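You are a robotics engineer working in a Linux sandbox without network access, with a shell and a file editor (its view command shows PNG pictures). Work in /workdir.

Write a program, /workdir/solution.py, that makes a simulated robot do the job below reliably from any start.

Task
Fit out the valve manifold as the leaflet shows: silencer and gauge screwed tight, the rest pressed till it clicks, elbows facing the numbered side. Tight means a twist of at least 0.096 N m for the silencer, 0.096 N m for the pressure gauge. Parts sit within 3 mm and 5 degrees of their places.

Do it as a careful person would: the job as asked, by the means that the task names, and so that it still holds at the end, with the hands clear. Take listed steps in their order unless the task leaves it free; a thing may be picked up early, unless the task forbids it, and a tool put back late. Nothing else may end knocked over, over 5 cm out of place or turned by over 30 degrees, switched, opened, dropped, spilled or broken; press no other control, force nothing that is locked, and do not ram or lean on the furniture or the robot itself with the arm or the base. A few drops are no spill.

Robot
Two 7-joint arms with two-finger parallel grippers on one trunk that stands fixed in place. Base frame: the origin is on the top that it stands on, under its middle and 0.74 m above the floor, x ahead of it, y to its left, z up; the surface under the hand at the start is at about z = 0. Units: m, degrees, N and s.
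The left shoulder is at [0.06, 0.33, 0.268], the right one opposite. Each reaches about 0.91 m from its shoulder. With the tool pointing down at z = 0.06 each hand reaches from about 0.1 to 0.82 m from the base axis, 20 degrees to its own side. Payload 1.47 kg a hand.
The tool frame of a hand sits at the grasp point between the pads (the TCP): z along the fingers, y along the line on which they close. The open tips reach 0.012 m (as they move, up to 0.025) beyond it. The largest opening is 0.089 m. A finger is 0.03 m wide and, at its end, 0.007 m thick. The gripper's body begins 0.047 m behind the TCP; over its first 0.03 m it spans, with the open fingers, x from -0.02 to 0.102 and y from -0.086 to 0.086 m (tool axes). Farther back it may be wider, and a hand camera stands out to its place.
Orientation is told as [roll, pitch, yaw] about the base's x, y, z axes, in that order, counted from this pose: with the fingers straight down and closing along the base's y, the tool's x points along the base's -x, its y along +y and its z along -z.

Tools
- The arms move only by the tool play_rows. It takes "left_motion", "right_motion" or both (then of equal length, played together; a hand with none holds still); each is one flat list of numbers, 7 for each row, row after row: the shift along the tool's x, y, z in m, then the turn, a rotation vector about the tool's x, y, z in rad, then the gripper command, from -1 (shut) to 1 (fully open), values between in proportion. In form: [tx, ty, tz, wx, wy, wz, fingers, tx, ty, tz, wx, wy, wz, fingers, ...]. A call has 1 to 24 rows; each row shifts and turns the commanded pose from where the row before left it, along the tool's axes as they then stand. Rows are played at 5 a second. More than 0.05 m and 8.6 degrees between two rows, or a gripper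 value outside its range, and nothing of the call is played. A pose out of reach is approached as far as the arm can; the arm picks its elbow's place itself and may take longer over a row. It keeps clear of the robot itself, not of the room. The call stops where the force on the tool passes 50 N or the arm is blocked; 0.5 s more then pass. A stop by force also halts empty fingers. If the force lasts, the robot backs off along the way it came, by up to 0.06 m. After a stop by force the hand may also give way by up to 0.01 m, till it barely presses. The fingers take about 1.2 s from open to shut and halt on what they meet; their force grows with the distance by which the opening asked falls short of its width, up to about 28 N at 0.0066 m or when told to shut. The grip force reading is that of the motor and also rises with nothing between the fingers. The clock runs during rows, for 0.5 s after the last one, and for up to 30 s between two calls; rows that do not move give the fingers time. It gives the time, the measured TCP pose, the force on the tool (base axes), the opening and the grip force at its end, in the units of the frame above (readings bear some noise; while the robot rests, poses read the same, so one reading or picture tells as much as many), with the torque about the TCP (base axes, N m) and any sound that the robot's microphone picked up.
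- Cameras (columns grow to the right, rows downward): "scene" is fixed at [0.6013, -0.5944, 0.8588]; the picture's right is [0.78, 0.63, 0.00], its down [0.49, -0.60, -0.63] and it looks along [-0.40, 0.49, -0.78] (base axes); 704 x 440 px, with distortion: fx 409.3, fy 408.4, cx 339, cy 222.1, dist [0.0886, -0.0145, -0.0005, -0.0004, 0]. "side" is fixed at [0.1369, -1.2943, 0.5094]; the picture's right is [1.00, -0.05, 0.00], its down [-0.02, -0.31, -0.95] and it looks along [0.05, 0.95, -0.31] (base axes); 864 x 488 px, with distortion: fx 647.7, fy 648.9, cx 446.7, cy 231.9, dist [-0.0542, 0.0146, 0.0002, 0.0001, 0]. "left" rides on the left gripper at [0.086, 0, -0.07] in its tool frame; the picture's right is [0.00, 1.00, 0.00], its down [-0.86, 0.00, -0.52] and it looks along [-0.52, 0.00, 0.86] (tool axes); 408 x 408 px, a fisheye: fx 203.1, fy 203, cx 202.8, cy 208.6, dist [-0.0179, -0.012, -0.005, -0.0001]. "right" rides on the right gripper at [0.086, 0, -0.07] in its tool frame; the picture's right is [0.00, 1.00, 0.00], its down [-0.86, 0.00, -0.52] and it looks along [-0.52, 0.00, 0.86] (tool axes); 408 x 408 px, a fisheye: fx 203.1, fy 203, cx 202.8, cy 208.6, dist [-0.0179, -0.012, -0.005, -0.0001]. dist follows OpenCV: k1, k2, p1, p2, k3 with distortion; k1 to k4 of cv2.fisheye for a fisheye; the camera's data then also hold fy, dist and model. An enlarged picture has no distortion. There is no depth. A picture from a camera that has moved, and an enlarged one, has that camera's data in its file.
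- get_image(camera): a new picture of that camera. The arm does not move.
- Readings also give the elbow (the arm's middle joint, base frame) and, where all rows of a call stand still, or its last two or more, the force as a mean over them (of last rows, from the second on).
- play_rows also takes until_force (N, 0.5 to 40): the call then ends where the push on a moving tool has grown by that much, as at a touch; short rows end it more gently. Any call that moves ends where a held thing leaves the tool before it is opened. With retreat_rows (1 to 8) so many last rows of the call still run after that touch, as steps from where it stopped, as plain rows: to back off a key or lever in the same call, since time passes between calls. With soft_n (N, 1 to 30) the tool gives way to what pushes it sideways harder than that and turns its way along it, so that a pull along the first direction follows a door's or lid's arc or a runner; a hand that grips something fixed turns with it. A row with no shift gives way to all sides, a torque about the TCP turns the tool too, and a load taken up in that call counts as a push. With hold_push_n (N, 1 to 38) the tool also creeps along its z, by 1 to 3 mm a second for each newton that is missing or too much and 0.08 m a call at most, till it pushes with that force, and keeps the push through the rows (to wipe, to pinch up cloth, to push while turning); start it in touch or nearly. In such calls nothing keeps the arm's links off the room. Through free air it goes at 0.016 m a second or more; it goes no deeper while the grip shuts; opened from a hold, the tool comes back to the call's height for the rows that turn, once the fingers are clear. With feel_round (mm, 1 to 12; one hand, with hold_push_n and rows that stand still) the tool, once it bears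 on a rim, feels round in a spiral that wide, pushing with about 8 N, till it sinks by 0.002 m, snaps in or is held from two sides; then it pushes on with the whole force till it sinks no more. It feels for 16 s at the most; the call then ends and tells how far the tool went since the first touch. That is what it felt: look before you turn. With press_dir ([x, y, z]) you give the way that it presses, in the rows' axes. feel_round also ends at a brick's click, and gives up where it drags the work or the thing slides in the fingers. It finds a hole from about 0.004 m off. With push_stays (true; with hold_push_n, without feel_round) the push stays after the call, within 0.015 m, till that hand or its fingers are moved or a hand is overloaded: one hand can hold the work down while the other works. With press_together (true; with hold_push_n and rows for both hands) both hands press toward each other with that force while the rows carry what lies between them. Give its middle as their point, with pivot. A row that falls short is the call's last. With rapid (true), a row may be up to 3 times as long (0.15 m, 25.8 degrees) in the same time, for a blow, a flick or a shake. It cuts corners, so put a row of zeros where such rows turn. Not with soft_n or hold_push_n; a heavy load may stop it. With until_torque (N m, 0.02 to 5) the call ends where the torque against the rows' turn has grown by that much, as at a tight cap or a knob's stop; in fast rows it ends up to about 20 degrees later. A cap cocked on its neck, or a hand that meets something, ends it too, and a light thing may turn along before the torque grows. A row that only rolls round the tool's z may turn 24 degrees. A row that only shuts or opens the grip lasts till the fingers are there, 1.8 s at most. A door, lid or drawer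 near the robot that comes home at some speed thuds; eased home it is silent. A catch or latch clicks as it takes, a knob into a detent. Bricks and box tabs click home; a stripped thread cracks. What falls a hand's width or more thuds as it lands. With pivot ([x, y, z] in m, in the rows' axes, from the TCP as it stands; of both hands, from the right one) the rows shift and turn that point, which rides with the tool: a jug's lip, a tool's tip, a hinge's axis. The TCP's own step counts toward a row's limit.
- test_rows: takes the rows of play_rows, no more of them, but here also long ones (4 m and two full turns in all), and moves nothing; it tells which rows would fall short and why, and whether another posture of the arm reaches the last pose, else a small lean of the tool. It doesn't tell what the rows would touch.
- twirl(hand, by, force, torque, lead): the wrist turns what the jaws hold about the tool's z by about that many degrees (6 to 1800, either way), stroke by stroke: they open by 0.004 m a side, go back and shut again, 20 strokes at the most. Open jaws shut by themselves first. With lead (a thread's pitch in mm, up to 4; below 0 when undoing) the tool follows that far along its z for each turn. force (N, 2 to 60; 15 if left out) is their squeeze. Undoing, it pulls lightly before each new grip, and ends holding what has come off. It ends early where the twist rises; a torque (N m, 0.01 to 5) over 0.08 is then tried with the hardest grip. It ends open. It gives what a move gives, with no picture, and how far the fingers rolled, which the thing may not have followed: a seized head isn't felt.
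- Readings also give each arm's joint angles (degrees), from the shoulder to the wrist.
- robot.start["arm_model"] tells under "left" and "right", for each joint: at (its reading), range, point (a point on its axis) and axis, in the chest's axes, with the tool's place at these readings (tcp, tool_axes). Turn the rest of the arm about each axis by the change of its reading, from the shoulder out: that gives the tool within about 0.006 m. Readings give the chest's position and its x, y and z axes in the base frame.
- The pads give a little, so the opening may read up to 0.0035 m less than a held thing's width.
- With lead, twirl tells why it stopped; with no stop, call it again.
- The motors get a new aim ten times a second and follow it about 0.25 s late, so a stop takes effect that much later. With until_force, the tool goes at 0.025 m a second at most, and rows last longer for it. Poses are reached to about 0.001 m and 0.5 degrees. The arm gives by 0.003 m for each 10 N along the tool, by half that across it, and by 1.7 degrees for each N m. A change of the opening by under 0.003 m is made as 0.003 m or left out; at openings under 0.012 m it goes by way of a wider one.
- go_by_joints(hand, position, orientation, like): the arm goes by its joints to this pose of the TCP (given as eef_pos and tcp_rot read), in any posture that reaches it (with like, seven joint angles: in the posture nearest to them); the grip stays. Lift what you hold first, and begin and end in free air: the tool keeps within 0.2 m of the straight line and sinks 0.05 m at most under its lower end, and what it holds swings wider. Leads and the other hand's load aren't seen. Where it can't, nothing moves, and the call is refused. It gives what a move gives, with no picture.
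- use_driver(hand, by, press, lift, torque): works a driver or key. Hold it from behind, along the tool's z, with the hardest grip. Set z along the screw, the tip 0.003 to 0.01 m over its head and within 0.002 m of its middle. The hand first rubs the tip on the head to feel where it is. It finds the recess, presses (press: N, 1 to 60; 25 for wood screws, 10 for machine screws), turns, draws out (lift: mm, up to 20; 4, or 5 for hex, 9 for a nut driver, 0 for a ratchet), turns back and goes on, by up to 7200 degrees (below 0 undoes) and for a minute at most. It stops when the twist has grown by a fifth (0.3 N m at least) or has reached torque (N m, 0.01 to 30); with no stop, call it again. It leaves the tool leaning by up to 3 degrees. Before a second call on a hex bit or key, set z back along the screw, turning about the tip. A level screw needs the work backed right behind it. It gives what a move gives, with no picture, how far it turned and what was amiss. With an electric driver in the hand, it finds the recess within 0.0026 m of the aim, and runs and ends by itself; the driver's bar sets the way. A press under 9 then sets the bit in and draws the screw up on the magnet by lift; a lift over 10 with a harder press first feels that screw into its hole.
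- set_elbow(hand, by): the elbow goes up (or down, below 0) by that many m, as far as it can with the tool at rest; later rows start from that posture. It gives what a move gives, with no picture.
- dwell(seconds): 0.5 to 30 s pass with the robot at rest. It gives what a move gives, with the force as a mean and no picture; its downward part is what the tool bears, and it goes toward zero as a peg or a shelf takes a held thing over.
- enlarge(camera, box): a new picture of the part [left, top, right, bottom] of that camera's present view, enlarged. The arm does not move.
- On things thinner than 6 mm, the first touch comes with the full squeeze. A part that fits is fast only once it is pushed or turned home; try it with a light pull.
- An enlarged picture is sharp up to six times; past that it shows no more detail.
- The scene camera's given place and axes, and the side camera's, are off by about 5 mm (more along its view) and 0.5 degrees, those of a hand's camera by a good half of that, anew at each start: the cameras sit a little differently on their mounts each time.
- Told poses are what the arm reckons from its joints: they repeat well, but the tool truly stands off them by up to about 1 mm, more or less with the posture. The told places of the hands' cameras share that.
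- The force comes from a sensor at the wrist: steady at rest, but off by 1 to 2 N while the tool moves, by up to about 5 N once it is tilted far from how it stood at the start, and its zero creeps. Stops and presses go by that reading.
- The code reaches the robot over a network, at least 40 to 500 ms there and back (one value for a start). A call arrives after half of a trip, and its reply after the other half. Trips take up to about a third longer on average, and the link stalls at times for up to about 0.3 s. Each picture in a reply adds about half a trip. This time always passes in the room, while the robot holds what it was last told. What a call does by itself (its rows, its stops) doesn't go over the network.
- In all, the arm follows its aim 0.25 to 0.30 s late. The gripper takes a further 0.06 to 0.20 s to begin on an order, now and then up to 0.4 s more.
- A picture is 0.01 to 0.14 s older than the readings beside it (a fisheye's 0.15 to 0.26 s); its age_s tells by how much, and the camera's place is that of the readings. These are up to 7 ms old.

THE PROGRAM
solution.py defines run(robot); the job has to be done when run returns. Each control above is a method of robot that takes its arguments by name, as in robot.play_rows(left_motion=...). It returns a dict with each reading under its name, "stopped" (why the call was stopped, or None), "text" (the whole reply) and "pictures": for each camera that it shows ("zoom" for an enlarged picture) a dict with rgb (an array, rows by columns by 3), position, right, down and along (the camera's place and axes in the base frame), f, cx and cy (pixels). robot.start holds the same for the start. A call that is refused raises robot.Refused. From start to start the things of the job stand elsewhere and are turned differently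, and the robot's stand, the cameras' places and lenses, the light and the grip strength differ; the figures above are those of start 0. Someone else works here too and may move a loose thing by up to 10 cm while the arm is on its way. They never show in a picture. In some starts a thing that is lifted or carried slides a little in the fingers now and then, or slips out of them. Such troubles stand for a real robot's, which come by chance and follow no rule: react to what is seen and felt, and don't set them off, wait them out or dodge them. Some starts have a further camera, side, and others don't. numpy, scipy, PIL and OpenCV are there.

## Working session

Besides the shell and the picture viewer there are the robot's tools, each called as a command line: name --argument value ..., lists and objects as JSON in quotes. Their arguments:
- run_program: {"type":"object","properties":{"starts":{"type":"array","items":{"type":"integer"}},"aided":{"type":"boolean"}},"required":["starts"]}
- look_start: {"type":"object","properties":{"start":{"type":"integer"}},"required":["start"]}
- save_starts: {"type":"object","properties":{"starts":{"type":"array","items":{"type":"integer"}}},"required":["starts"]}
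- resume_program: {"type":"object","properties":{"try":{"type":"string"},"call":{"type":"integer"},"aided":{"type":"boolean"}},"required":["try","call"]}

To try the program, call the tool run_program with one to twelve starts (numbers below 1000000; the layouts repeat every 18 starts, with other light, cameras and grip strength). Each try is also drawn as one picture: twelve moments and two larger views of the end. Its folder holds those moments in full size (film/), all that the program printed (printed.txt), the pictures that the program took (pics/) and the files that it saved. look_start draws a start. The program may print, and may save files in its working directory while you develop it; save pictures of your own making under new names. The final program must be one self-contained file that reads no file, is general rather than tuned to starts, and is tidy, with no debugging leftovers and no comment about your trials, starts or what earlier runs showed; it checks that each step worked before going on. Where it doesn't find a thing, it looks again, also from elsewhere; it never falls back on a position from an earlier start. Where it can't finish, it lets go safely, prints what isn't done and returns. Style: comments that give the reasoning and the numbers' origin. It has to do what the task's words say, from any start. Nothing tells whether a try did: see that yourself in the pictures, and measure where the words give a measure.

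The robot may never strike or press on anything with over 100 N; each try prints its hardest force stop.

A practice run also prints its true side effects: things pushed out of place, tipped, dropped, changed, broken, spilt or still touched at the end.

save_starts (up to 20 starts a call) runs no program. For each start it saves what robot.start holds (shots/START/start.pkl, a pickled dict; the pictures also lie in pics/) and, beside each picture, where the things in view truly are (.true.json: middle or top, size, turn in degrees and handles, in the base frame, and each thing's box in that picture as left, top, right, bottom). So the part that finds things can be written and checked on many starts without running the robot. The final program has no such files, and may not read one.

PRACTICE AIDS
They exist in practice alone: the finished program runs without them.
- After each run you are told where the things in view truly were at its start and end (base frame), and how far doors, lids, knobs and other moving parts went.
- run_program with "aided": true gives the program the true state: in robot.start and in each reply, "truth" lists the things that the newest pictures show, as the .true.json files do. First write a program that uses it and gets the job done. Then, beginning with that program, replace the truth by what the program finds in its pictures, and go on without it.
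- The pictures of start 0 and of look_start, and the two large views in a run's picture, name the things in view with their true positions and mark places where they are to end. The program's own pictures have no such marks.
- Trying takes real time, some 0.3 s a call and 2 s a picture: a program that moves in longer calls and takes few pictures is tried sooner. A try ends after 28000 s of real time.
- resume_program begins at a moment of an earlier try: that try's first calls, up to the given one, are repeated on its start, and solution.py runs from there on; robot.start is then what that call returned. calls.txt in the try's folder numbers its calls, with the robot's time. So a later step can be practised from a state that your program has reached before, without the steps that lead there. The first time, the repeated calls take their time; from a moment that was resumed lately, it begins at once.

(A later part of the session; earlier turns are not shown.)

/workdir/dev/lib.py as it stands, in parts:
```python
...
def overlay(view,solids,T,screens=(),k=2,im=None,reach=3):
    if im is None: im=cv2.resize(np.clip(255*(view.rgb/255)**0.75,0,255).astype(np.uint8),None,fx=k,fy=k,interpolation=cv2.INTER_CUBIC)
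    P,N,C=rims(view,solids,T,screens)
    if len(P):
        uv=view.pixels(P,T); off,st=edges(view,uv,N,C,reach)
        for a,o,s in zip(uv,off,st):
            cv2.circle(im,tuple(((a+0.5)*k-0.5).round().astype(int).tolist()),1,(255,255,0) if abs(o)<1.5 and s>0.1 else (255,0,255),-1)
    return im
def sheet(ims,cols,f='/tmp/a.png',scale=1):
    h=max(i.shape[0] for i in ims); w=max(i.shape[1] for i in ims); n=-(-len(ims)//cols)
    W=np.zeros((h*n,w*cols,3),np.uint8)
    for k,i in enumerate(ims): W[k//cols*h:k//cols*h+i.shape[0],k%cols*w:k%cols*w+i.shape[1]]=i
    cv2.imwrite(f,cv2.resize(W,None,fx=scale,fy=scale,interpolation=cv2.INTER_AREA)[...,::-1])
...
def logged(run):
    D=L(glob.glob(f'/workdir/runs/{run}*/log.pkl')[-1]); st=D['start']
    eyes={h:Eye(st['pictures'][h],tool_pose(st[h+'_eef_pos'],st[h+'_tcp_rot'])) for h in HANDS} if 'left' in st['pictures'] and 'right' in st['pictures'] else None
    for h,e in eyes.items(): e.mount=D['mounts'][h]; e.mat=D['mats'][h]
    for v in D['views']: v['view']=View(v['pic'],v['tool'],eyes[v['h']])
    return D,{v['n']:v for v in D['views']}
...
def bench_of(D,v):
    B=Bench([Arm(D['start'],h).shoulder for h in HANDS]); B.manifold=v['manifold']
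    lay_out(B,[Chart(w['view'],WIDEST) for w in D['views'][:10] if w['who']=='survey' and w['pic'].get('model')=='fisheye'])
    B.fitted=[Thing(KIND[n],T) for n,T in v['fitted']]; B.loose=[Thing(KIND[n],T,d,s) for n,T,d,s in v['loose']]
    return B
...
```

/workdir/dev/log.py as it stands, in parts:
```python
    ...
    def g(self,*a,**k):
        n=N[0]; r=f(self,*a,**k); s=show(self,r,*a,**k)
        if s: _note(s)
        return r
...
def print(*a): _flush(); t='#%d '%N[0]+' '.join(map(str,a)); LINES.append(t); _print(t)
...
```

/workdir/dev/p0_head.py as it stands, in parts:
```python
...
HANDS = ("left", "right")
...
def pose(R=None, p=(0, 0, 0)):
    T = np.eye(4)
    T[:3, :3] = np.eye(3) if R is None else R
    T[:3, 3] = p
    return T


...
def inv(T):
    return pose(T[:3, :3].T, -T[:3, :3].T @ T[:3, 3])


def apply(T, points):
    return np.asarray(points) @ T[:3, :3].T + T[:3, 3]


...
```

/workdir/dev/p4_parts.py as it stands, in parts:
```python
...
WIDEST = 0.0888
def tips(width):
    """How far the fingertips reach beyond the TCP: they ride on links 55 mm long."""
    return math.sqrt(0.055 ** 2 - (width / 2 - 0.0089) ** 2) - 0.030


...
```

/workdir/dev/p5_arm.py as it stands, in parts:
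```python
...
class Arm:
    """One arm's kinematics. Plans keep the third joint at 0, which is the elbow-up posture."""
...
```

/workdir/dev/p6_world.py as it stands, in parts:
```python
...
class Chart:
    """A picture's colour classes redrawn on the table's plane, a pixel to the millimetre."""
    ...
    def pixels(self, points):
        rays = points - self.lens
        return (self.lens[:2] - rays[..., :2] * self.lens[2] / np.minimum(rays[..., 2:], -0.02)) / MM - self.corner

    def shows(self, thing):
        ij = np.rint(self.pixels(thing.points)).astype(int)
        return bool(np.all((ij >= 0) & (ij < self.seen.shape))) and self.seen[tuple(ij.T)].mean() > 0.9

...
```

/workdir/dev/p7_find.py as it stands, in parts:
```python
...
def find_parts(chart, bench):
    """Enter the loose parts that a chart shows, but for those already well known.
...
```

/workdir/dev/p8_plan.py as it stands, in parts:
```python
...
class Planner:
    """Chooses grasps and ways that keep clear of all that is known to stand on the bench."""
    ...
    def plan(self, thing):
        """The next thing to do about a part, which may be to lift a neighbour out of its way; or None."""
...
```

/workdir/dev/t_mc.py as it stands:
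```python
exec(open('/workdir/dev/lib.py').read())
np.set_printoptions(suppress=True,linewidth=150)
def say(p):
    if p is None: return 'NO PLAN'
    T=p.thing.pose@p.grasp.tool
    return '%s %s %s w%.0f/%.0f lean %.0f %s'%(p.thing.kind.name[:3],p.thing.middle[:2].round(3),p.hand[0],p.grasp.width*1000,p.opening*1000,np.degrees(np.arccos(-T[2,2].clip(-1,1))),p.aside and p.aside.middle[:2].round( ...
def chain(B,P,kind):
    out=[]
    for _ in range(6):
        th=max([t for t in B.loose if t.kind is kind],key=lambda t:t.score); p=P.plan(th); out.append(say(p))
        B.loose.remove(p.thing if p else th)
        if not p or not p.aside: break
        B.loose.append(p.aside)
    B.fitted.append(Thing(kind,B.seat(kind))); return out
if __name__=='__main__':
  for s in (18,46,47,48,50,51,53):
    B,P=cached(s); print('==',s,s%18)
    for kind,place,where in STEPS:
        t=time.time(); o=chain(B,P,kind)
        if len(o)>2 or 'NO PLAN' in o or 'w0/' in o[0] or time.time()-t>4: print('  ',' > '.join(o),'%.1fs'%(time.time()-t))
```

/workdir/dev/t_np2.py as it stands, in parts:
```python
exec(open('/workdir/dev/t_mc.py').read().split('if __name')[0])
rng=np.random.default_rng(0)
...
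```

run_program --starts '[83,86,87,89]'

```text
start 83: the program ran to its end; ended at 1972 s after 720 calls; force stops 0; side effects: none; picture: runs/024_start83/film.png
truly, at the start (base frame, m): solenoid valve middle [0.389, 0.127, 0.01], turned -109.0 degrees; solenoid valve middle [0.383, -0.135, 0.01], turned -160.0 degrees; solenoid valve middle [0.268, 0.17, 0.01], turned -22.0 degrees; blanking plate middle [0.155, 0.208, 0.009], turned -81.0 degrees; solenoid valve middle [0.386, 0.272, 0.01], turned -147.0 degrees; elbow fitting middle [0.183, -0.611, 0.007], turned -102.0 degrees; elbow fitting middle [0.386, -0.577, 0.007], turned -161.0 degrees; elbow fitting middle [0.189, -0.447, 0.007], turned -171.0 degrees; elbow fitting middle [0.105, -0.171, 0.007], turned 1.0 degrees; port stopper middle [0.38, -0.33, 0.007], turned 160.0 degrees; pressure gauge middle [0.199, -0.337, 0.02], turned -165.0 degrees; silencer middle [0.153, -0.277, 0.008], turned 53.0 degrees; leaflet middle [0.641, -0.091, 0.133], turned -86.0 degrees
truly, at the end (base frame, m): solenoid valve middle [0.27, -0.03, 0.056], turned -90.0 degrees; solenoid valve middle [0.27, -0.075, 0.055], turned -90.0 degrees; solenoid valve middle [0.27, -0.12, 0.056], turned -90.0 degrees; blanking plate middle [0.27, -0.165, 0.041], turned -90.0 degrees; solenoid valve middle [0.27, -0.21, 0.055], turned -90.0 degrees; elbow fitting middle [0.198, -0.21, 0.044], turned -90.0 degrees; elbow fitting middle [0.197, -0.075, 0.044], turned -90.0 degrees; elbow fitting middle [0.197, -0.03, 0.044], turned -90.0 degrees; elbow fitting middle [0.197, -0.12, 0.044], turned -90.0 degrees; port stopper middle [0.205, -0.165, 0.04], turned -88.0 degrees; pressure gauge middle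 [0.25, 0.028, 0.044], turned -158.0 degrees; silencer middle [0.25, -0.268, 0.046], turned -175.0 degrees; undrilled tube middle [0.34, 0.9, 0.03], turned -90.0 degrees; undrilled tube middle [0.4, 0.9, 0.03], turned -90.0 degrees; supply carton middle [0.675, 0.74, 0.05], turned -94.0 degrees; supply carton middle [0.675, -0.63, 0.05], turned -94.0 degrees
#140 green valve at station 5: the fingers met something on their way to the green valve
#447 silencer in the right-hand hole: the fingers met something on their way to the gauge
#533 silencer in the right-hand hole: the silencer is no longer in the left hand
#569 silencer in the right-hand hole: the silencer is no longer in the left hand
#605 silencer in the right-hand hole: the fingers met something on their way to the silencer
#720 All parts are fitted.
#720 cpu 181

start 86: the program ran to its end; ended at 544 s after 221 calls; force stops 0; side effects: none; picture: runs/024_start86/film.png
truly, at the start (base frame, m): solenoid valve middle [0.289, 0.442, 0.01], turned -103.0 degrees; solenoid valve middle [0.356, 0.13, 0.01], turned -56.0 degrees; solenoid valve middle [0.407, 0.525, 0.01], turned -120.0 degrees; blanking plate middle [0.193, 0.317, 0.009], turned -2.0 degrees; solenoid valve middle [0.117, 0.553, 0.01], turned -162.0 degrees; elbow fitting middle [0.159, 0.057, 0.007], turned 103.0 degrees; elbow fitting middle [0.253, -0.126, 0.009], turned -106.0 degrees; elbow fitting middle [0.156, -0.289, 0.007], turned 9.0 degrees; elbow fitting middle [0.465, -0.064, 0.007], turned 176.0 degrees; port stopper middle [0.309, -0.426, 0.007], turned -105.0 degrees; pressure gauge middle [0.33, 0.02, 0.02], turned -73.0 degrees; silencer middle [0.36, -0.243, 0.008], turned -111.0 degrees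; leaflet middle [0.565, 0.216, 0.133], turned -80.0 degrees
truly, at the end (base frame, m): solenoid valve middle [0.27, 0.08, 0.055], turned -91.0 degrees; solenoid valve middle [0.27, 0.125, 0.055], turned -91.0 degrees; solenoid valve middle [0.27, 0.17, 0.055], turned -90.0 degrees; blanking plate middle [0.193, 0.317, 0.009], turned -2.0 degrees; solenoid valve middle [0.27, -0.01, 0.055], turned -90.0 degrees; elbow fitting middle [0.159, 0.057, 0.007], turned 103.0 degrees; elbow fitting middle [0.253, -0.126, 0.009], turned -106.0 degrees; elbow fitting middle [0.156, -0.289, 0.007], turned 9.0 degrees; elbow fitting middle [0.465, -0.064, 0.007], turned 176.0 degrees; port stopper middle [0.309, -0.426, 0.007], turned -105.0 degrees; pressure gauge middle [0.33, 0.02, 0.02], turned -73.0 degrees; silencer middle [0.36, -0.243, 0.008], turned -111.0 degrees; leaflet middle [0.565, 0.216, 0.133], turned -80.0 degrees
#209 blanking plate at station 4: the right hand does not get to [0.19 0.32 0.08]
#210 blanking plate at station 4: go_by_joints was refused: it found no way there; nothing moved
#211 blanking plate at station 4: go_by_joints was refused: it found no way there; nothing moved
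#212 blanking plate at station 4: go_by_joints was refused: it found no way there; nothing moved
#213 blanking plate at station 4: go_by_joints was refused: it found no way there; nothing moved
#214 blanking plate at station 4: go_by_joints was refused: it found no way there; nothing moved
#215 blanking plate at station 4: go_by_joints was refused: it found no way there; nothing moved
#216 blanking plate at station 4: go_by_joints was refused: it found no way there; nothing moved
#217 blanking plate at station 4: go_by_joints was refused: it found no way there; nothing moved
#218 blanking plate at station 4: go_by_joints was refused: it found no way there; nothing moved
#219 blanking plate at station 4: go_by_joints was refused: it found no way there; nothing moved
#220 blanking plate at station 4: go_by_joints was refused: it found no way there; nothing moved
#221 The hands are not clear: go_by_joints was refused: it found no way there; nothing moved
#221 Not done: blanking plate at station 4, elbow in port 1, elbow in port 2, elbow in port 3, elbow in port 5, stopper in port 4, silencer in the right-hand hole, gauge in the left-hand hole
#221 cpu 48

start 87: the program ran to its end; ended at 2406 s after 916 calls; force stops 3, the hardest at 50 N; side effects: none; picture: runs/024_start87/film.png
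truly, at the start (base frame, m): solenoid valve middle [0.358, 0.247, 0.01], turned 33.0 degrees; solenoid valve middle [0.396, -0.139, 0.01], turned -18.0 degrees; solenoid valve middle [0.283, 0.128, 0.01], turned -68.0 degrees; blanking plate middle [0.24, 0.015, 0.009], turned 89.0 degrees; solenoid valve middle [0.495, 0.053, 0.01], turned -67.0 degrees; elbow fitting middle [0.306, -0.726, 0.007], turned 67.0 degrees; elbow fitting middle [0.339, -0.295, 0.007], turned 159.0 degrees; elbow fitting middle [0.054, -0.507, 0.007], turned -175.0 degrees; elbow fitting middle [0.191, -0.42, 0.014], turned 166.0 degrees; port stopper middle [0.146, -0.593, 0.007], turned -109.0 degrees; pressure gauge middle [0.368, -0.471, 0.016], turned 178.0 degrees; silencer middle [0.374, -0.408, 0.008], turned -165.0 degrees; leaflet middle [0.607, -0.313, 0.133], turned -98.0 degrees
truly, at the end (base frame, m): solenoid valve middle [0.27, -0.22, 0.055], turned -90.0 degrees; solenoid valve middle [0.27, -0.174, 0.056], turned -90.0 degrees; solenoid valve middle [0.269, -0.13, 0.056], turned -90.0 degrees; blanking plate middle [0.27, -0.265, 0.041], turned -90.0 degrees; solenoid valve middle [0.27, -0.309, 0.056], turned -90.0 degrees; elbow fitting middle [0.198, -0.175, 0.044], turned -89.0 degrees; elbow fitting middle [0.198, -0.13, 0.044], turned -90.0 degrees; elbow fitting middle [0.198, -0.31, 0.044], turned -89.0 degrees; elbow fitting middle [0.198, -0.22, 0.044], turned -90.0 degrees; port stopper middle [0.205, -0.265, 0.04], turned -80.0 degrees; pressure gauge middle [0.368, -0.471, 0.016], turned 178.0 degrees; silencer middle [0.25, -0.368, 0.047], turned 98.0 degrees; undrilled tube middle [0.34, 0.8, 0.03], turned -90.0 degrees; undrilled tube middle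 [0.4, 0.8, 0.03], turned -90.0 degrees; supply carton middle [0.675, -0.73, 0.05], turned -94.0 degrees; supply carton middle [0.675, 0.64, 0.05], turned -94.0 degrees
#34 blue valve at station 1: the blue valve is no longer in the left hand
#86 blue valve at station 1: the blue valve is no longer in the right hand
#195 blue valve at station 3: the blue valve is no longer in the left hand
#447 elbow in port 3: the elbow is no longer in the left hand
#639 silencer in the right-hand hole: the silencer is no longer in the right hand
#709 silencer in the right-hand hole: the silencer is no longer in the right hand
#745 silencer in the right-hand hole: the silencer is no longer in the left hand
#838 silencer in the right-hand hole: the thread of the silencer has not taken
#839 silencer in the right-hand hole: the right arm was stopped: stopped in row 2 (right hand): the force on the tool passed its limit at 50 N (the readings are from after the stop); the commanded pose is now the measured one
#840 silencer in the right-hand hole: the silencer is no longer in the right hand
#874 silencer in the right-hand hole: the left arm was stopped: stopped in row 3 (left hand): the force on the tool passed its limit at 50 N (the readings are from after the stop); the commanded pose is now the measured one
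#876 silencer in the right-hand hole: the silencer is no longer in the left hand
#910 silencer in the right-hand hole: the left arm was stopped: stopped in row 3 (left hand): the force on the tool passed its limit at 50 N (the readings are from after the stop); the commanded pose is now the measured one
#912 silencer in the right-hand hole: the silencer is no longer in the left hand
#916 Not done: silencer in the right-hand hole, gauge in the left-hand hole
#916 cpu 329

start 89: the program ran to its end; ended at 690 s after 262 calls; force stops 0; side effects: none; picture: runs/024_start89/film.png
truly, at the start (base frame, m): solenoid valve middle [0.138, 0.723, 0.01], turned 141.0 degrees; solenoid valve middle [0.121, 0.452, 0.01], turned 30.0 degrees; solenoid valve middle [0.336, 0.563, 0.01], turned -119.0 degrees; blanking plate middle [0.23, 0.575, 0.009], turned -155.0 degrees; solenoid valve middle [0.317, 0.439, 0.01], turned 7.0 degrees; elbow fitting middle [0.061, -0.1, 0.007], turned 46.0 degrees; elbow fitting middle [0.067, -0.192, 0.007], turned -176.0 degrees; elbow fitting middle [0.155, 0.155, 0.007], turned -154.0 degrees; elbow fitting middle [0.357, 0.196, 0.007], turned 104.0 degrees; port stopper middle [0.092, 0.026, 0.007], turned 129.0 degrees; pressure gauge middle [0.262, -0.036, 0.016], turned 0.0 degrees; silencer middle [0.343, 0.112, 0.008], turned 40.0 degrees; leaflet middle [0.597, 0.176, 0.133], turned -107.0 degrees
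truly, at the end (base frame, m): solenoid valve middle [0.27, 0.18, 0.055], turned -90.0 degrees; solenoid valve middle [0.27, 0.225, 0.056], turned -89.0 degrees; solenoid valve middle [0.27, 0.27, 0.055], turned -90.0 degrees; blanking plate middle [0.27, 0.135, 0.041], turned -90.0 degrees; solenoid valve middle [0.27, 0.09, 0.055], turned -91.0 degrees; elbow fitting middle [0.061, -0.1, 0.007], turned 46.0 degrees; elbow fitting middle [0.067, -0.192, 0.007], turned -176.0 degrees; elbow fitting middle [0.381, 0.3, 0.007], turned -1.0 degrees; elbow fitting middle [0.357, 0.196, 0.007], turned 104.0 degrees; port stopper middle [0.092, 0.026, 0.007], turned 129.0 degrees; pressure gauge middle [0.262, -0.036, 0.016], turned 0.0 degrees; silencer middle [0.343, 0.112, 0.008], turned 40.0 degrees; leaflet middle [0.597, 0.176, 0.133], turned -107.0 degrees; bench bin middle [0.675, 0.69, 0.03], turned -87.0 degrees
#245 elbow in port 1: the right hand has no free way to [ 0.34 -0.74  0.3 ]
#248 elbow in port 1: the right hand has no free way to [ 0.34 -0.74  0.3 ]
#250 elbow in port 1: the right hand has no free way to [ 0.34 -0.74  0.3 ]
#252 elbow in port 1: the right hand has no free way to [ 0.34 -0.74  0.3 ]
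#254 elbow in port 1: the right hand has no free way to [ 0.34 -0.74  0.3 ]
#256 elbow in port 1: the right hand has no free way to [ 0.34 -0.74  0.3 ]
#258 elbow in port 1: the right hand has no free way to [ 0.34 -0.74  0.3 ]
#260 elbow in port 1: the right hand has no free way to [ 0.34 -0.74  0.3 ]
#262 elbow in port 1: the right hand has no free way to [ 0.34 -0.74  0.3 ]
#262 elbow in port 1: the right hand has no free way to [ 0.34 -0.74  0.3 ]
#262 elbow in port 1: the right hand has no free way to [ 0.34 -0.74  0.3 ]
#262 The hands are not clear: the right hand has no free way to [ 0.34 -0.74  0.3 ]
#262 Not done: elbow in port 1, elbow in port 2, elbow in port 3, elbow in port 5, stopper in port 4, silencer in the right-hand hole, gauge in the left-hand hole
#262 cpu 88
```

```bash
cd /workdir; for s in 83 86; do echo == $s; grep -v "^#[0-9]* look [lr] [a-z]* [-0-9.,]* [0-9.]* w[0-9./]* pass.*ok [lr] t=[0-9]*$" runs/024_start$s/trace.txt | grep -v "was refused" | cut -c1-900; done
```

```text
== 83
#26 SURVEY gre0.7 blu0.8 red0.9 blu0.8 bla0.6 elb0.5 gau0.6 sil0.7 sto0.8 elb0.6 elb0.6 elb0.5 #30 look l blu 388.0,127.8,9.6 0.71 w71.9/72.0 pass 0.91 -1.0,-1.1,-1.0 2d held 0.76 -1.1,0.1,-0.2 1d #55 seat -0.9,-0.8 8:5.1 10F:2.9 18:2.1 [#60 snap] 24:-0.3 ok r t=176
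#136 look l gre 385.8,272.9,9.7 0.73
#140 green valve at station 5: the fingers met something on their way to the green valve
#163 SURVEY gre0.6 elb0.6 bla0.6 gau0.7 gau0.2 sil0.5 sto0.8 elb0.2 elb0.5 elb0.6 elb0.6 #167 look l gre 321.2,310.9,9.7 0.69 w71.9/72.0 pass 0.94 -1.1,-1.0,-0.7 1d held 0.79 -1.4,0.1,-1.3 2d #195 seat -0.7,-0.8 8:4.4 18:1.2 [#201 snap] 24:-2.5 ok r t=523
#207 look r bla 154.5,208.0,8.9 0.58 w20.1/20.0 held 0.80 -0.9,0.0,-1.5 0d #217 seat -0.5,0.1 8:6.2 10F:0.2 [#223 snap] 18:-0.9 ok r t=569
#229 look r elb 189.3,-446.6,7.0 0.54 w41.8/42.0 ASIDE #245 look r elb 421.1,-440.1,7.0 0.45 w8.1/8.0 pass 0.62 0.2,-0.4,-0.3 1d held 0.76 -0.2,-0.2,-0.3 0d #266 seat -0.5,-0.6 8:1.7 18:1.5 [#272 snap] 24:0.2 ok l t=684
#311 look l elb 104.3,-171.0,7.0 0.46 w41.8/42.0 ASIDE #326 look l elb 121.1,-179.3,7.0 0.43 w8.1/8.0 pass 0.60 0.2,0.6,1.4 1d held 0.77 0.4,-0.1,-1.5 0d #352 seat -0.5,-1.1 8:13.7 10F:1.3 18:0.9 [#359 snap] 24:0.1 ok r t=893
#441 look l gau 198.8,-335.8,19.7 0.81 [#442 left hand out of reach, approached as far as the arm can: row 6 (row 6: the arm ]
#447 silencer in the right-hand hole: the fingers met something on their way to the gauge
#473 SURVEY gau0.5 gau0.2 sil0.8 #479 look l gau 198.8,-336.0,19.7 0.84 #484 look r gau 199.0,-337.7,19.8 0.79 w39.7/39.5 ASIDE #500 look l sil 153.8,-276.6,9.7 0.72 SHOVE to 138.8,-250.6,9.7 #509 look l sil 140.7,-262.0,9.6 0.70 SHOVE to 125.7,-236.0,9.6 #518 look l sil 128.6,-254.1,9.7 0.77 SHOVE to 113.6,-228.1,9.7 #526 look l sil 119.3,-244.7,9.7 0.84 [#532 the held thing left the tool]
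#533 silencer in the right-hand hole: the silencer is no longer in the left hand
#559 SURVEY gau0.6 sil0.8 #564 look l sil 116.3,-249.4,9.7 0.84 [#569 the held thing left the tool]
#569 silencer in the right-hand hole: the silencer is no longer in the left hand
#595 SURVEY gau0.6 gau0.2 sil0.8 #600 look l sil 112.0,-251.2,9.7 0.74
#605 silencer in the right-hand hole: the fingers met something on their way to the silencer
#630 SURVEY sil0.8 gau0.6 gau0.2 #636 look l sil 111.9,-251.0,9.7 0.73 SHOVE to 90.7,-229.8,9.7 #648 look r sil 97.2,-240.5,9.6 0.79 w19.5/16.8 ASIDE #662 look r sil 420.8,-381.9,9.7 0.64 w19.5/18.5 pass 0.84 -0.2,0.6,0.5 2d held 0.83 -0.5,-0.2,-0.4 1d #687 seat 0.6,-0.3 8:4.4 [#690 the twist at the wrist rose to the torque asked for 1059.0] ok l t=1821
#698 look r gau 379.1,-298.5,19.6 0.43 w39.7/40.0 held 0.68 -2.6,-0.2,-0.7 2d #707 seat -0.7,-0.9 8:3.6 [#712 980.0] [#713 the twist at the wrist rose to the torque asked for 86.0] ok r t=1960
#720 All parts are fitted.
#720 cpu 181
== 86
#29 SURVEY red0.8 bla0.5 gau0.5 sil0.9 elb0.6 elb0.6 elb0.5 blu0.7 blu0.7 gre0.7 elb0.5 sto0.8 #33 look l blu 407.0,524.6,9.7 0.68 w71.9/72.0 pass 0.94 -0.1,-0.9,-0.9 1d held 0.82 -0.6,-0.1,-0.7 1d #62 seat -2.0,1.5 8:5.5 10F:3.7 18:1.7 [#69 snap] 24:-2.3 ok r t=179
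#158 look l gre 116.5,553.3,9.8 0.52 w71.9/72.2 ASIDE #172 look l gre 219.4,498.9,9.6 0.56 w71.9/72.0 pass 0.92 0.1,-0.6,-1.2 1d held 0.82 0.5,-0.0,-0.7 1d #195 seat -1.1,0.8 8:3.2 18:1.2 [#199 snap] 24:-2.8 ok r t=525
#205 look r bla 192.5,317.0,8.8 0.45 [#206 right hand out of reach, approached as far as the arm can: row 3 (row 3: the arm] [#207 right hand out of reach, approached as far as the arm can: row 1 (row 1: the arm] [#208 right hand out of reach, approached as far as the arm can: row 1 (row 1: the arm] [#209 right hand out of reach, approached as far as the arm can: row 1 (row 1: the arm]
#209 blanking plate at station 4: the right hand does not get to [0.19 0.32 0.08]
#221 Not done: blanking plate at station 4, elbow in port 1, elbow in port 2, elbow in port 3, elbow in port 5, stopper in port 4, silencer in the right-hand hole, gauge in the left-hand hole
#221 cpu 48
```

```bash
cd /workdir; echo == 87; awk '/silencer/||f{f=1;print}' runs/024_start87/trace.txt | cut -c1-700 | head -16; echo == 89;  grep -v "no free way" runs/024_start89/trace.txt | tail -9 | cut -c1-600|head -4; grep -h "\[#" runs/024_start87/trace.txt | grep -o "\[#[^]]*\]" | grep -v snap | head -8
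```

```text
== 87
#639 silencer in the right-hand hole: the silencer is no longer in the right hand
#662 SURVEY gau0.7 sil0.9 #665 look r sil 373.9,-408.9,9.7 0.55 w19.6/16.8 ASIDE #683 look l sil 379.5,-281.3,9.7 0.64 w19.6/18.5 pass 0.77 -0.2,0.1,0.7 4d [#709 the held thing left the tool thud]
#709 silencer in the right-hand hole: the silencer is no longer in the right hand
#733 SURVEY sil0.8 gau0.7 #739 look l sil 355.3,-261.2,9.6 0.70 w43.9/43.8 ASIDE [#745 the held thing left the tool thud]
#745 silencer in the right-hand hole: the silencer is no longer in the left hand
#769 SURVEY gau0.3 gau0.2 gau0.8 sil0.8 #771 look r sil 365.1,-349.8,9.6 0.68 w43.9/43.8 ASIDE #789 look l sil 381.0,-241.3,9.7 0.70 w19.6/18.5 pass 0.72 -0.1,0.5,-0.6 2d held 0.83 -1.5,-0.4,-0.1 1d #813 seat 0.7,-0.0 8:4.0 [#818 547.0] [#819 312.0] [#820 the arm has no room for the strokes 34.0] [#821 the arm has no room for the strokes 3.0] [#822 the arm has no room for the strokes 3.0] [#823 the arm has no room for the strokes 3.0] [#824 the arm has no room for the strokes 3.0] [#825 the arm has no room for the strokes 3.0] [#826 the arm has no room for the strokes 3.0] [#827 the arm has no room for the strokes 3.0] [#828 the arm has no room for the strokes 3.0] [#829 the arm has no room 
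#838 silencer in the right-hand hole: the thread of the silencer has not taken
[#839 the force on the tool passed its limit at 50 N (the readings are from ]
#839 silencer in the right-hand hole: the right arm was stopped: stopped in row 2 (right hand): the force on the tool passed its limit at 50 N (the readings are from after the stop); the commanded pose is now the measured one
[#840 the held thing left the tool]
#840 silencer in the right-hand hole: the silencer is no longer in the right hand
#863 SURVEY gau0.6 sil0.5 #868 look l sil 249.0,-366.8,53.9 0.58 [#874 the force on the tool passed its limit at 50 N (the readings are from ]
#874 silencer in the right-hand hole: the left arm was stopped: stopped in row 3 (left hand): the force on the tool passed its limit at 50 N (the readings are from after the stop); the commanded pose is now the measured one
[#876 the held thing left the tool]
#876 silencer in the right-hand hole: the silencer is no longer in the left hand
#900 SURVEY gau0.7 sil0.6 #905 look l sil 250.0,-365.9,53.9 0.67 [#910 the force on the tool passed its limit at 50 N (the readings are from ]
== 89
[#250 right hand out of reach, approached as far as the arm can: row 1 (row 1: the arm]
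[#252 right hand out of reach, approached as far as the arm can: row 1 (row 1: the arm]
[#254 right hand out of reach, approached as far as the arm can: row 1 (row 1: the arm]
[#256 right hand out of reach, approached as far as the arm can: row 1 (row 1: the arm]
[#86 the held thing left the tool]
[#195 the held thing left the tool]
[#709 the held thing left the tool thud]
[#745 the held thing left the tool thud]
[#818 547.0]
[#819 312.0]
[#820 the arm has no room for the strokes 34.0]
[#821 the arm has no room for the strokes 3.0]
```

```bash
cd /workdir; cat > dev/tx.py <<'E'
import pickle,sys,glob
D=pickle.load(open(glob.glob('/workdir/runs/%s*/log.pkl'%sys.argv[1])[-1],'rb'))
for n,t in D['texts']:
    if str(n) in sys.argv[3:]:
        L=[l for l in t.split('\n') if not l.startswith(('t:','chest','stops','left_c','right_c','left_m','right_m','left_to','right_to','left_g','right_g')) and (sys.argv[2]=='b' or not l.startswith({'l':'right','r':'left'}[sys.argv[2]]))]
        print(n,' | '.join(l.replace('left_','l').replace('right_','r').replace('joint angles','q').replace(', ',',') for l in L))
E
python3 dev/tx.py 024_start86 b 206 209; python3 dev/tx.py 024_start87 r 818 819 820 821; python3 dev/tx.py 024_start89 b 250; grep -B1 -m1 "no free way" runs/024_start89/trace.txt | cut -c1-700;  python3 dev/tx.py 024_start83 l 442
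```

```text
206 leef_pos: [0.335,0.7347,0.3] | ltcp_rot: [0.1,0.0,90.0] | lq: [-164.1,-7.3,104.4,102.6,7.1,75.8,-151.2] | lelbow: [0.1219,0.365,0.5572] | reef_pos: [0.1885,0.3181,0.0841] | rtcp_rot: [-0.2,-0.2,162.0] | rq: [53.7,53.7,40.3,71.9,-34.6,66.2,113.8] | relbow: [0.1871,-0.1012,0.4091] | right hand out of reach,approached as far as the arm can: row 3 (row 3: the arm would meet the robot's body; short by 0.008 m and 1.0 degrees) | right joints allow a turn about the tool's z of: [30.0,-60.0]
209 leef_pos: [0.335,0.7347,0.3] | ltcp_rot: [0.2,0.0,90.0] | lq: [-164.1,-7.3,104.4,102.6,7.1,75.8,-151.2] | lelbow: [0.1219,0.365,0.5572] | reef_pos: [0.1886,0.318,0.0843] | rtcp_rot: [-0.2,-0.2,162.0] | rq: [53.6,53.7,40.3,71.9,-34.6,66.2,113.8] | relbow: [0.1871,-0.1012,0.4091] | right hand out of reach,approached as far as the arm can: row 1 (row 1: the arm would meet the robot's body; short by 0.007 m and 1.0 degrees) | right joints allow a turn about the tool's z of: [30.0,-60.0]
818 reef_pos: [0.25,-0.3684,0.0743] | rtcp_rot: [0.7,-0.3,9.2] | rq: [4.7,-50.5,-27.3,181.0,-26.7,49.4,175.5] | relbow: [-0.134,-0.37,0.49] | fingers rolled: 547.0 | strokes: 9
819 reef_pos: [0.2493,-0.3683,0.0727] | rtcp_rot: [0.8,0.2,-6.7] | rq: [-27.8,-49.6,25.4,181.0,26.7,49.1,157.7] | relbow: [-0.1,-0.2209,0.494] | fingers rolled: 312.0 | strokes: 8
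820 reef_pos: [0.2491,-0.3685,0.0726] | rtcp_rot: [-0.5,0.4,-141.6] | rq: [-27.5,-49.7,25.2,181.1,26.3,49.0,-67.0] | relbow: [-0.1,-0.2209,0.494] | fingers rolled: 34.0 | strokes: 5 | stopped: the arm has no room for the strokes
821 reef_pos: [0.2491,-0.3685,0.0724] | rtcp_rot: [-0.6,0.4,-141.7] | rq: [-27.6,-49.6,25.2,181.1,26.4,48.9,-67.0] | relbow: [-0.1,-0.2209,0.494] | fingers rolled: 3.0 | strokes: 3 | stopped: the arm has no room for the strokes
250 leef_pos: [0.3345,0.7354,0.3001] | ltcp_rot: [-0.2,-0.1,90.0] | lq: [-60.4,1.8,4.6,103.0,-0.1,75.0,-145.8] | lelbow: [0.0941,0.381,0.559] | reef_pos: [0.3865,0.2995,0.1559] | rtcp_rot: [0.4,0.0,-179.8] | rq: [61.1,67.4,7.5,23.7,-7.0,89.4,63.9] | relbow: [0.1951,-0.072,0.3321] | right hand out of reach,approached as far as the arm can: row 1 (row 1: the arm is stretched; short by 0.019 m and 0.0 degrees) | right joints allow a turn about the tool's z of: [110.0,-240.0]
#232 look r elb 154.8,154.9,7.0 0.52 w42.0/42.0 ASIDE
#245 elbow in port 1: the right hand has no free way to [ 0.34 -0.74  0.3 ]
442 leef_pos: [0.2127,-0.2994,0.1023] | ltcp_rot: [0.2,0.0,100.9] | lq: [55.0,46.5,31.5,76.6,-24.8,63.7,10.3] | lelbow: [0.1771,0.1149,0.437] | left hand out of reach,approached as far as the arm can: row 6 (row 6: the arm would meet the robot's body; short by 0.012 m and 5.0 degrees) | left joints allow a turn about the tool's z of: [60.0,-180.0]
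```

```bash
cd /workdir/dev; cat > t_re.py <<'E'
exec(open('/workdir/dev/t_mc.py').read().split('if __name')[0])
def replan(D,V,n,name):
    v=V[n]; B=bench_of(D,v); ch=Chart(v['view'],WIDEST); B.loose=[t for t in B.loose if not ch.shows(t) and t.kind.name!=name]; find_parts(ch,B)
    P=Planner({h:Arm(D['start'],h) for h in HANDS},B); th=max([t for t in B.loose if t.kind.name==name],key=lambda t:t.score); return B,P,th,P.plan(th)
if __name__=='__main__':
  D,V=logged(sys.argv[1]); ims=[]
  for n in map(int,sys.argv[3:]):
    B,P,th,p=replan(D,V,n,sys.argv[2]); g=p.grasp.tool; print(n,say(p),'tip',(apply(g,(0,0,tips(p.grasp.width)))*1000).round(1),'y',g[:3,1].round(2),'z',g[:3,2].round(2))
    v=V[n]['view']; im=overlay(v,th.kind.solids,inv(v.camera)@th.pose,k=1); T=p.thing.pose@g
    for s in (-1,1):
        q=v.pixels(apply(T,[(x,s*p.grasp.width/2,tips(p.grasp.width)+z) for x,z in ((-.015,-.015),(-.015,0),(.015,0),(.015,-.015))])); cv2.polylines(im,[q.round().astype(np.int32)],False,(255,0,0),1)
    ims.append(im)
  sheet(ims,len(ims),scale=min(1,1200/sum(i.shape[1] for i in ims)))
E
python3 t_re.py 024_start83 silencer 526 564 600 648
```

```text
526 sil [ 0.119 -0.245] l w16/22 lean 15 [0.38 0.  ] tip [ 0.   4.1 41.8] y [ 1. -0.  0.] z [ 0.    0.97 -0.26]
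564 sil [ 0.116 -0.249] l w13/19 lean 30 [ 0.42 -0.38] tip [ 0.  -4.9 31.7] y [-1. -0. -0.] z [-0.    0.87 -0.5 ]
600 sil [ 0.112 -0.251] l w45/54 lean 30 [ 0.42 -0.38] tip [ 0.1  0.2 21.9] y [-0.26  0.   -0.97] z [ 0.48  0.87 -0.13]
648 sil [ 0.097 -0.241] r w17/23 lean 30 [ 0.42 -0.38] tip [-0.   0.2  7.7] y [ 1.  0. -0.] z [-0.    0.86 -0.5 ]
```

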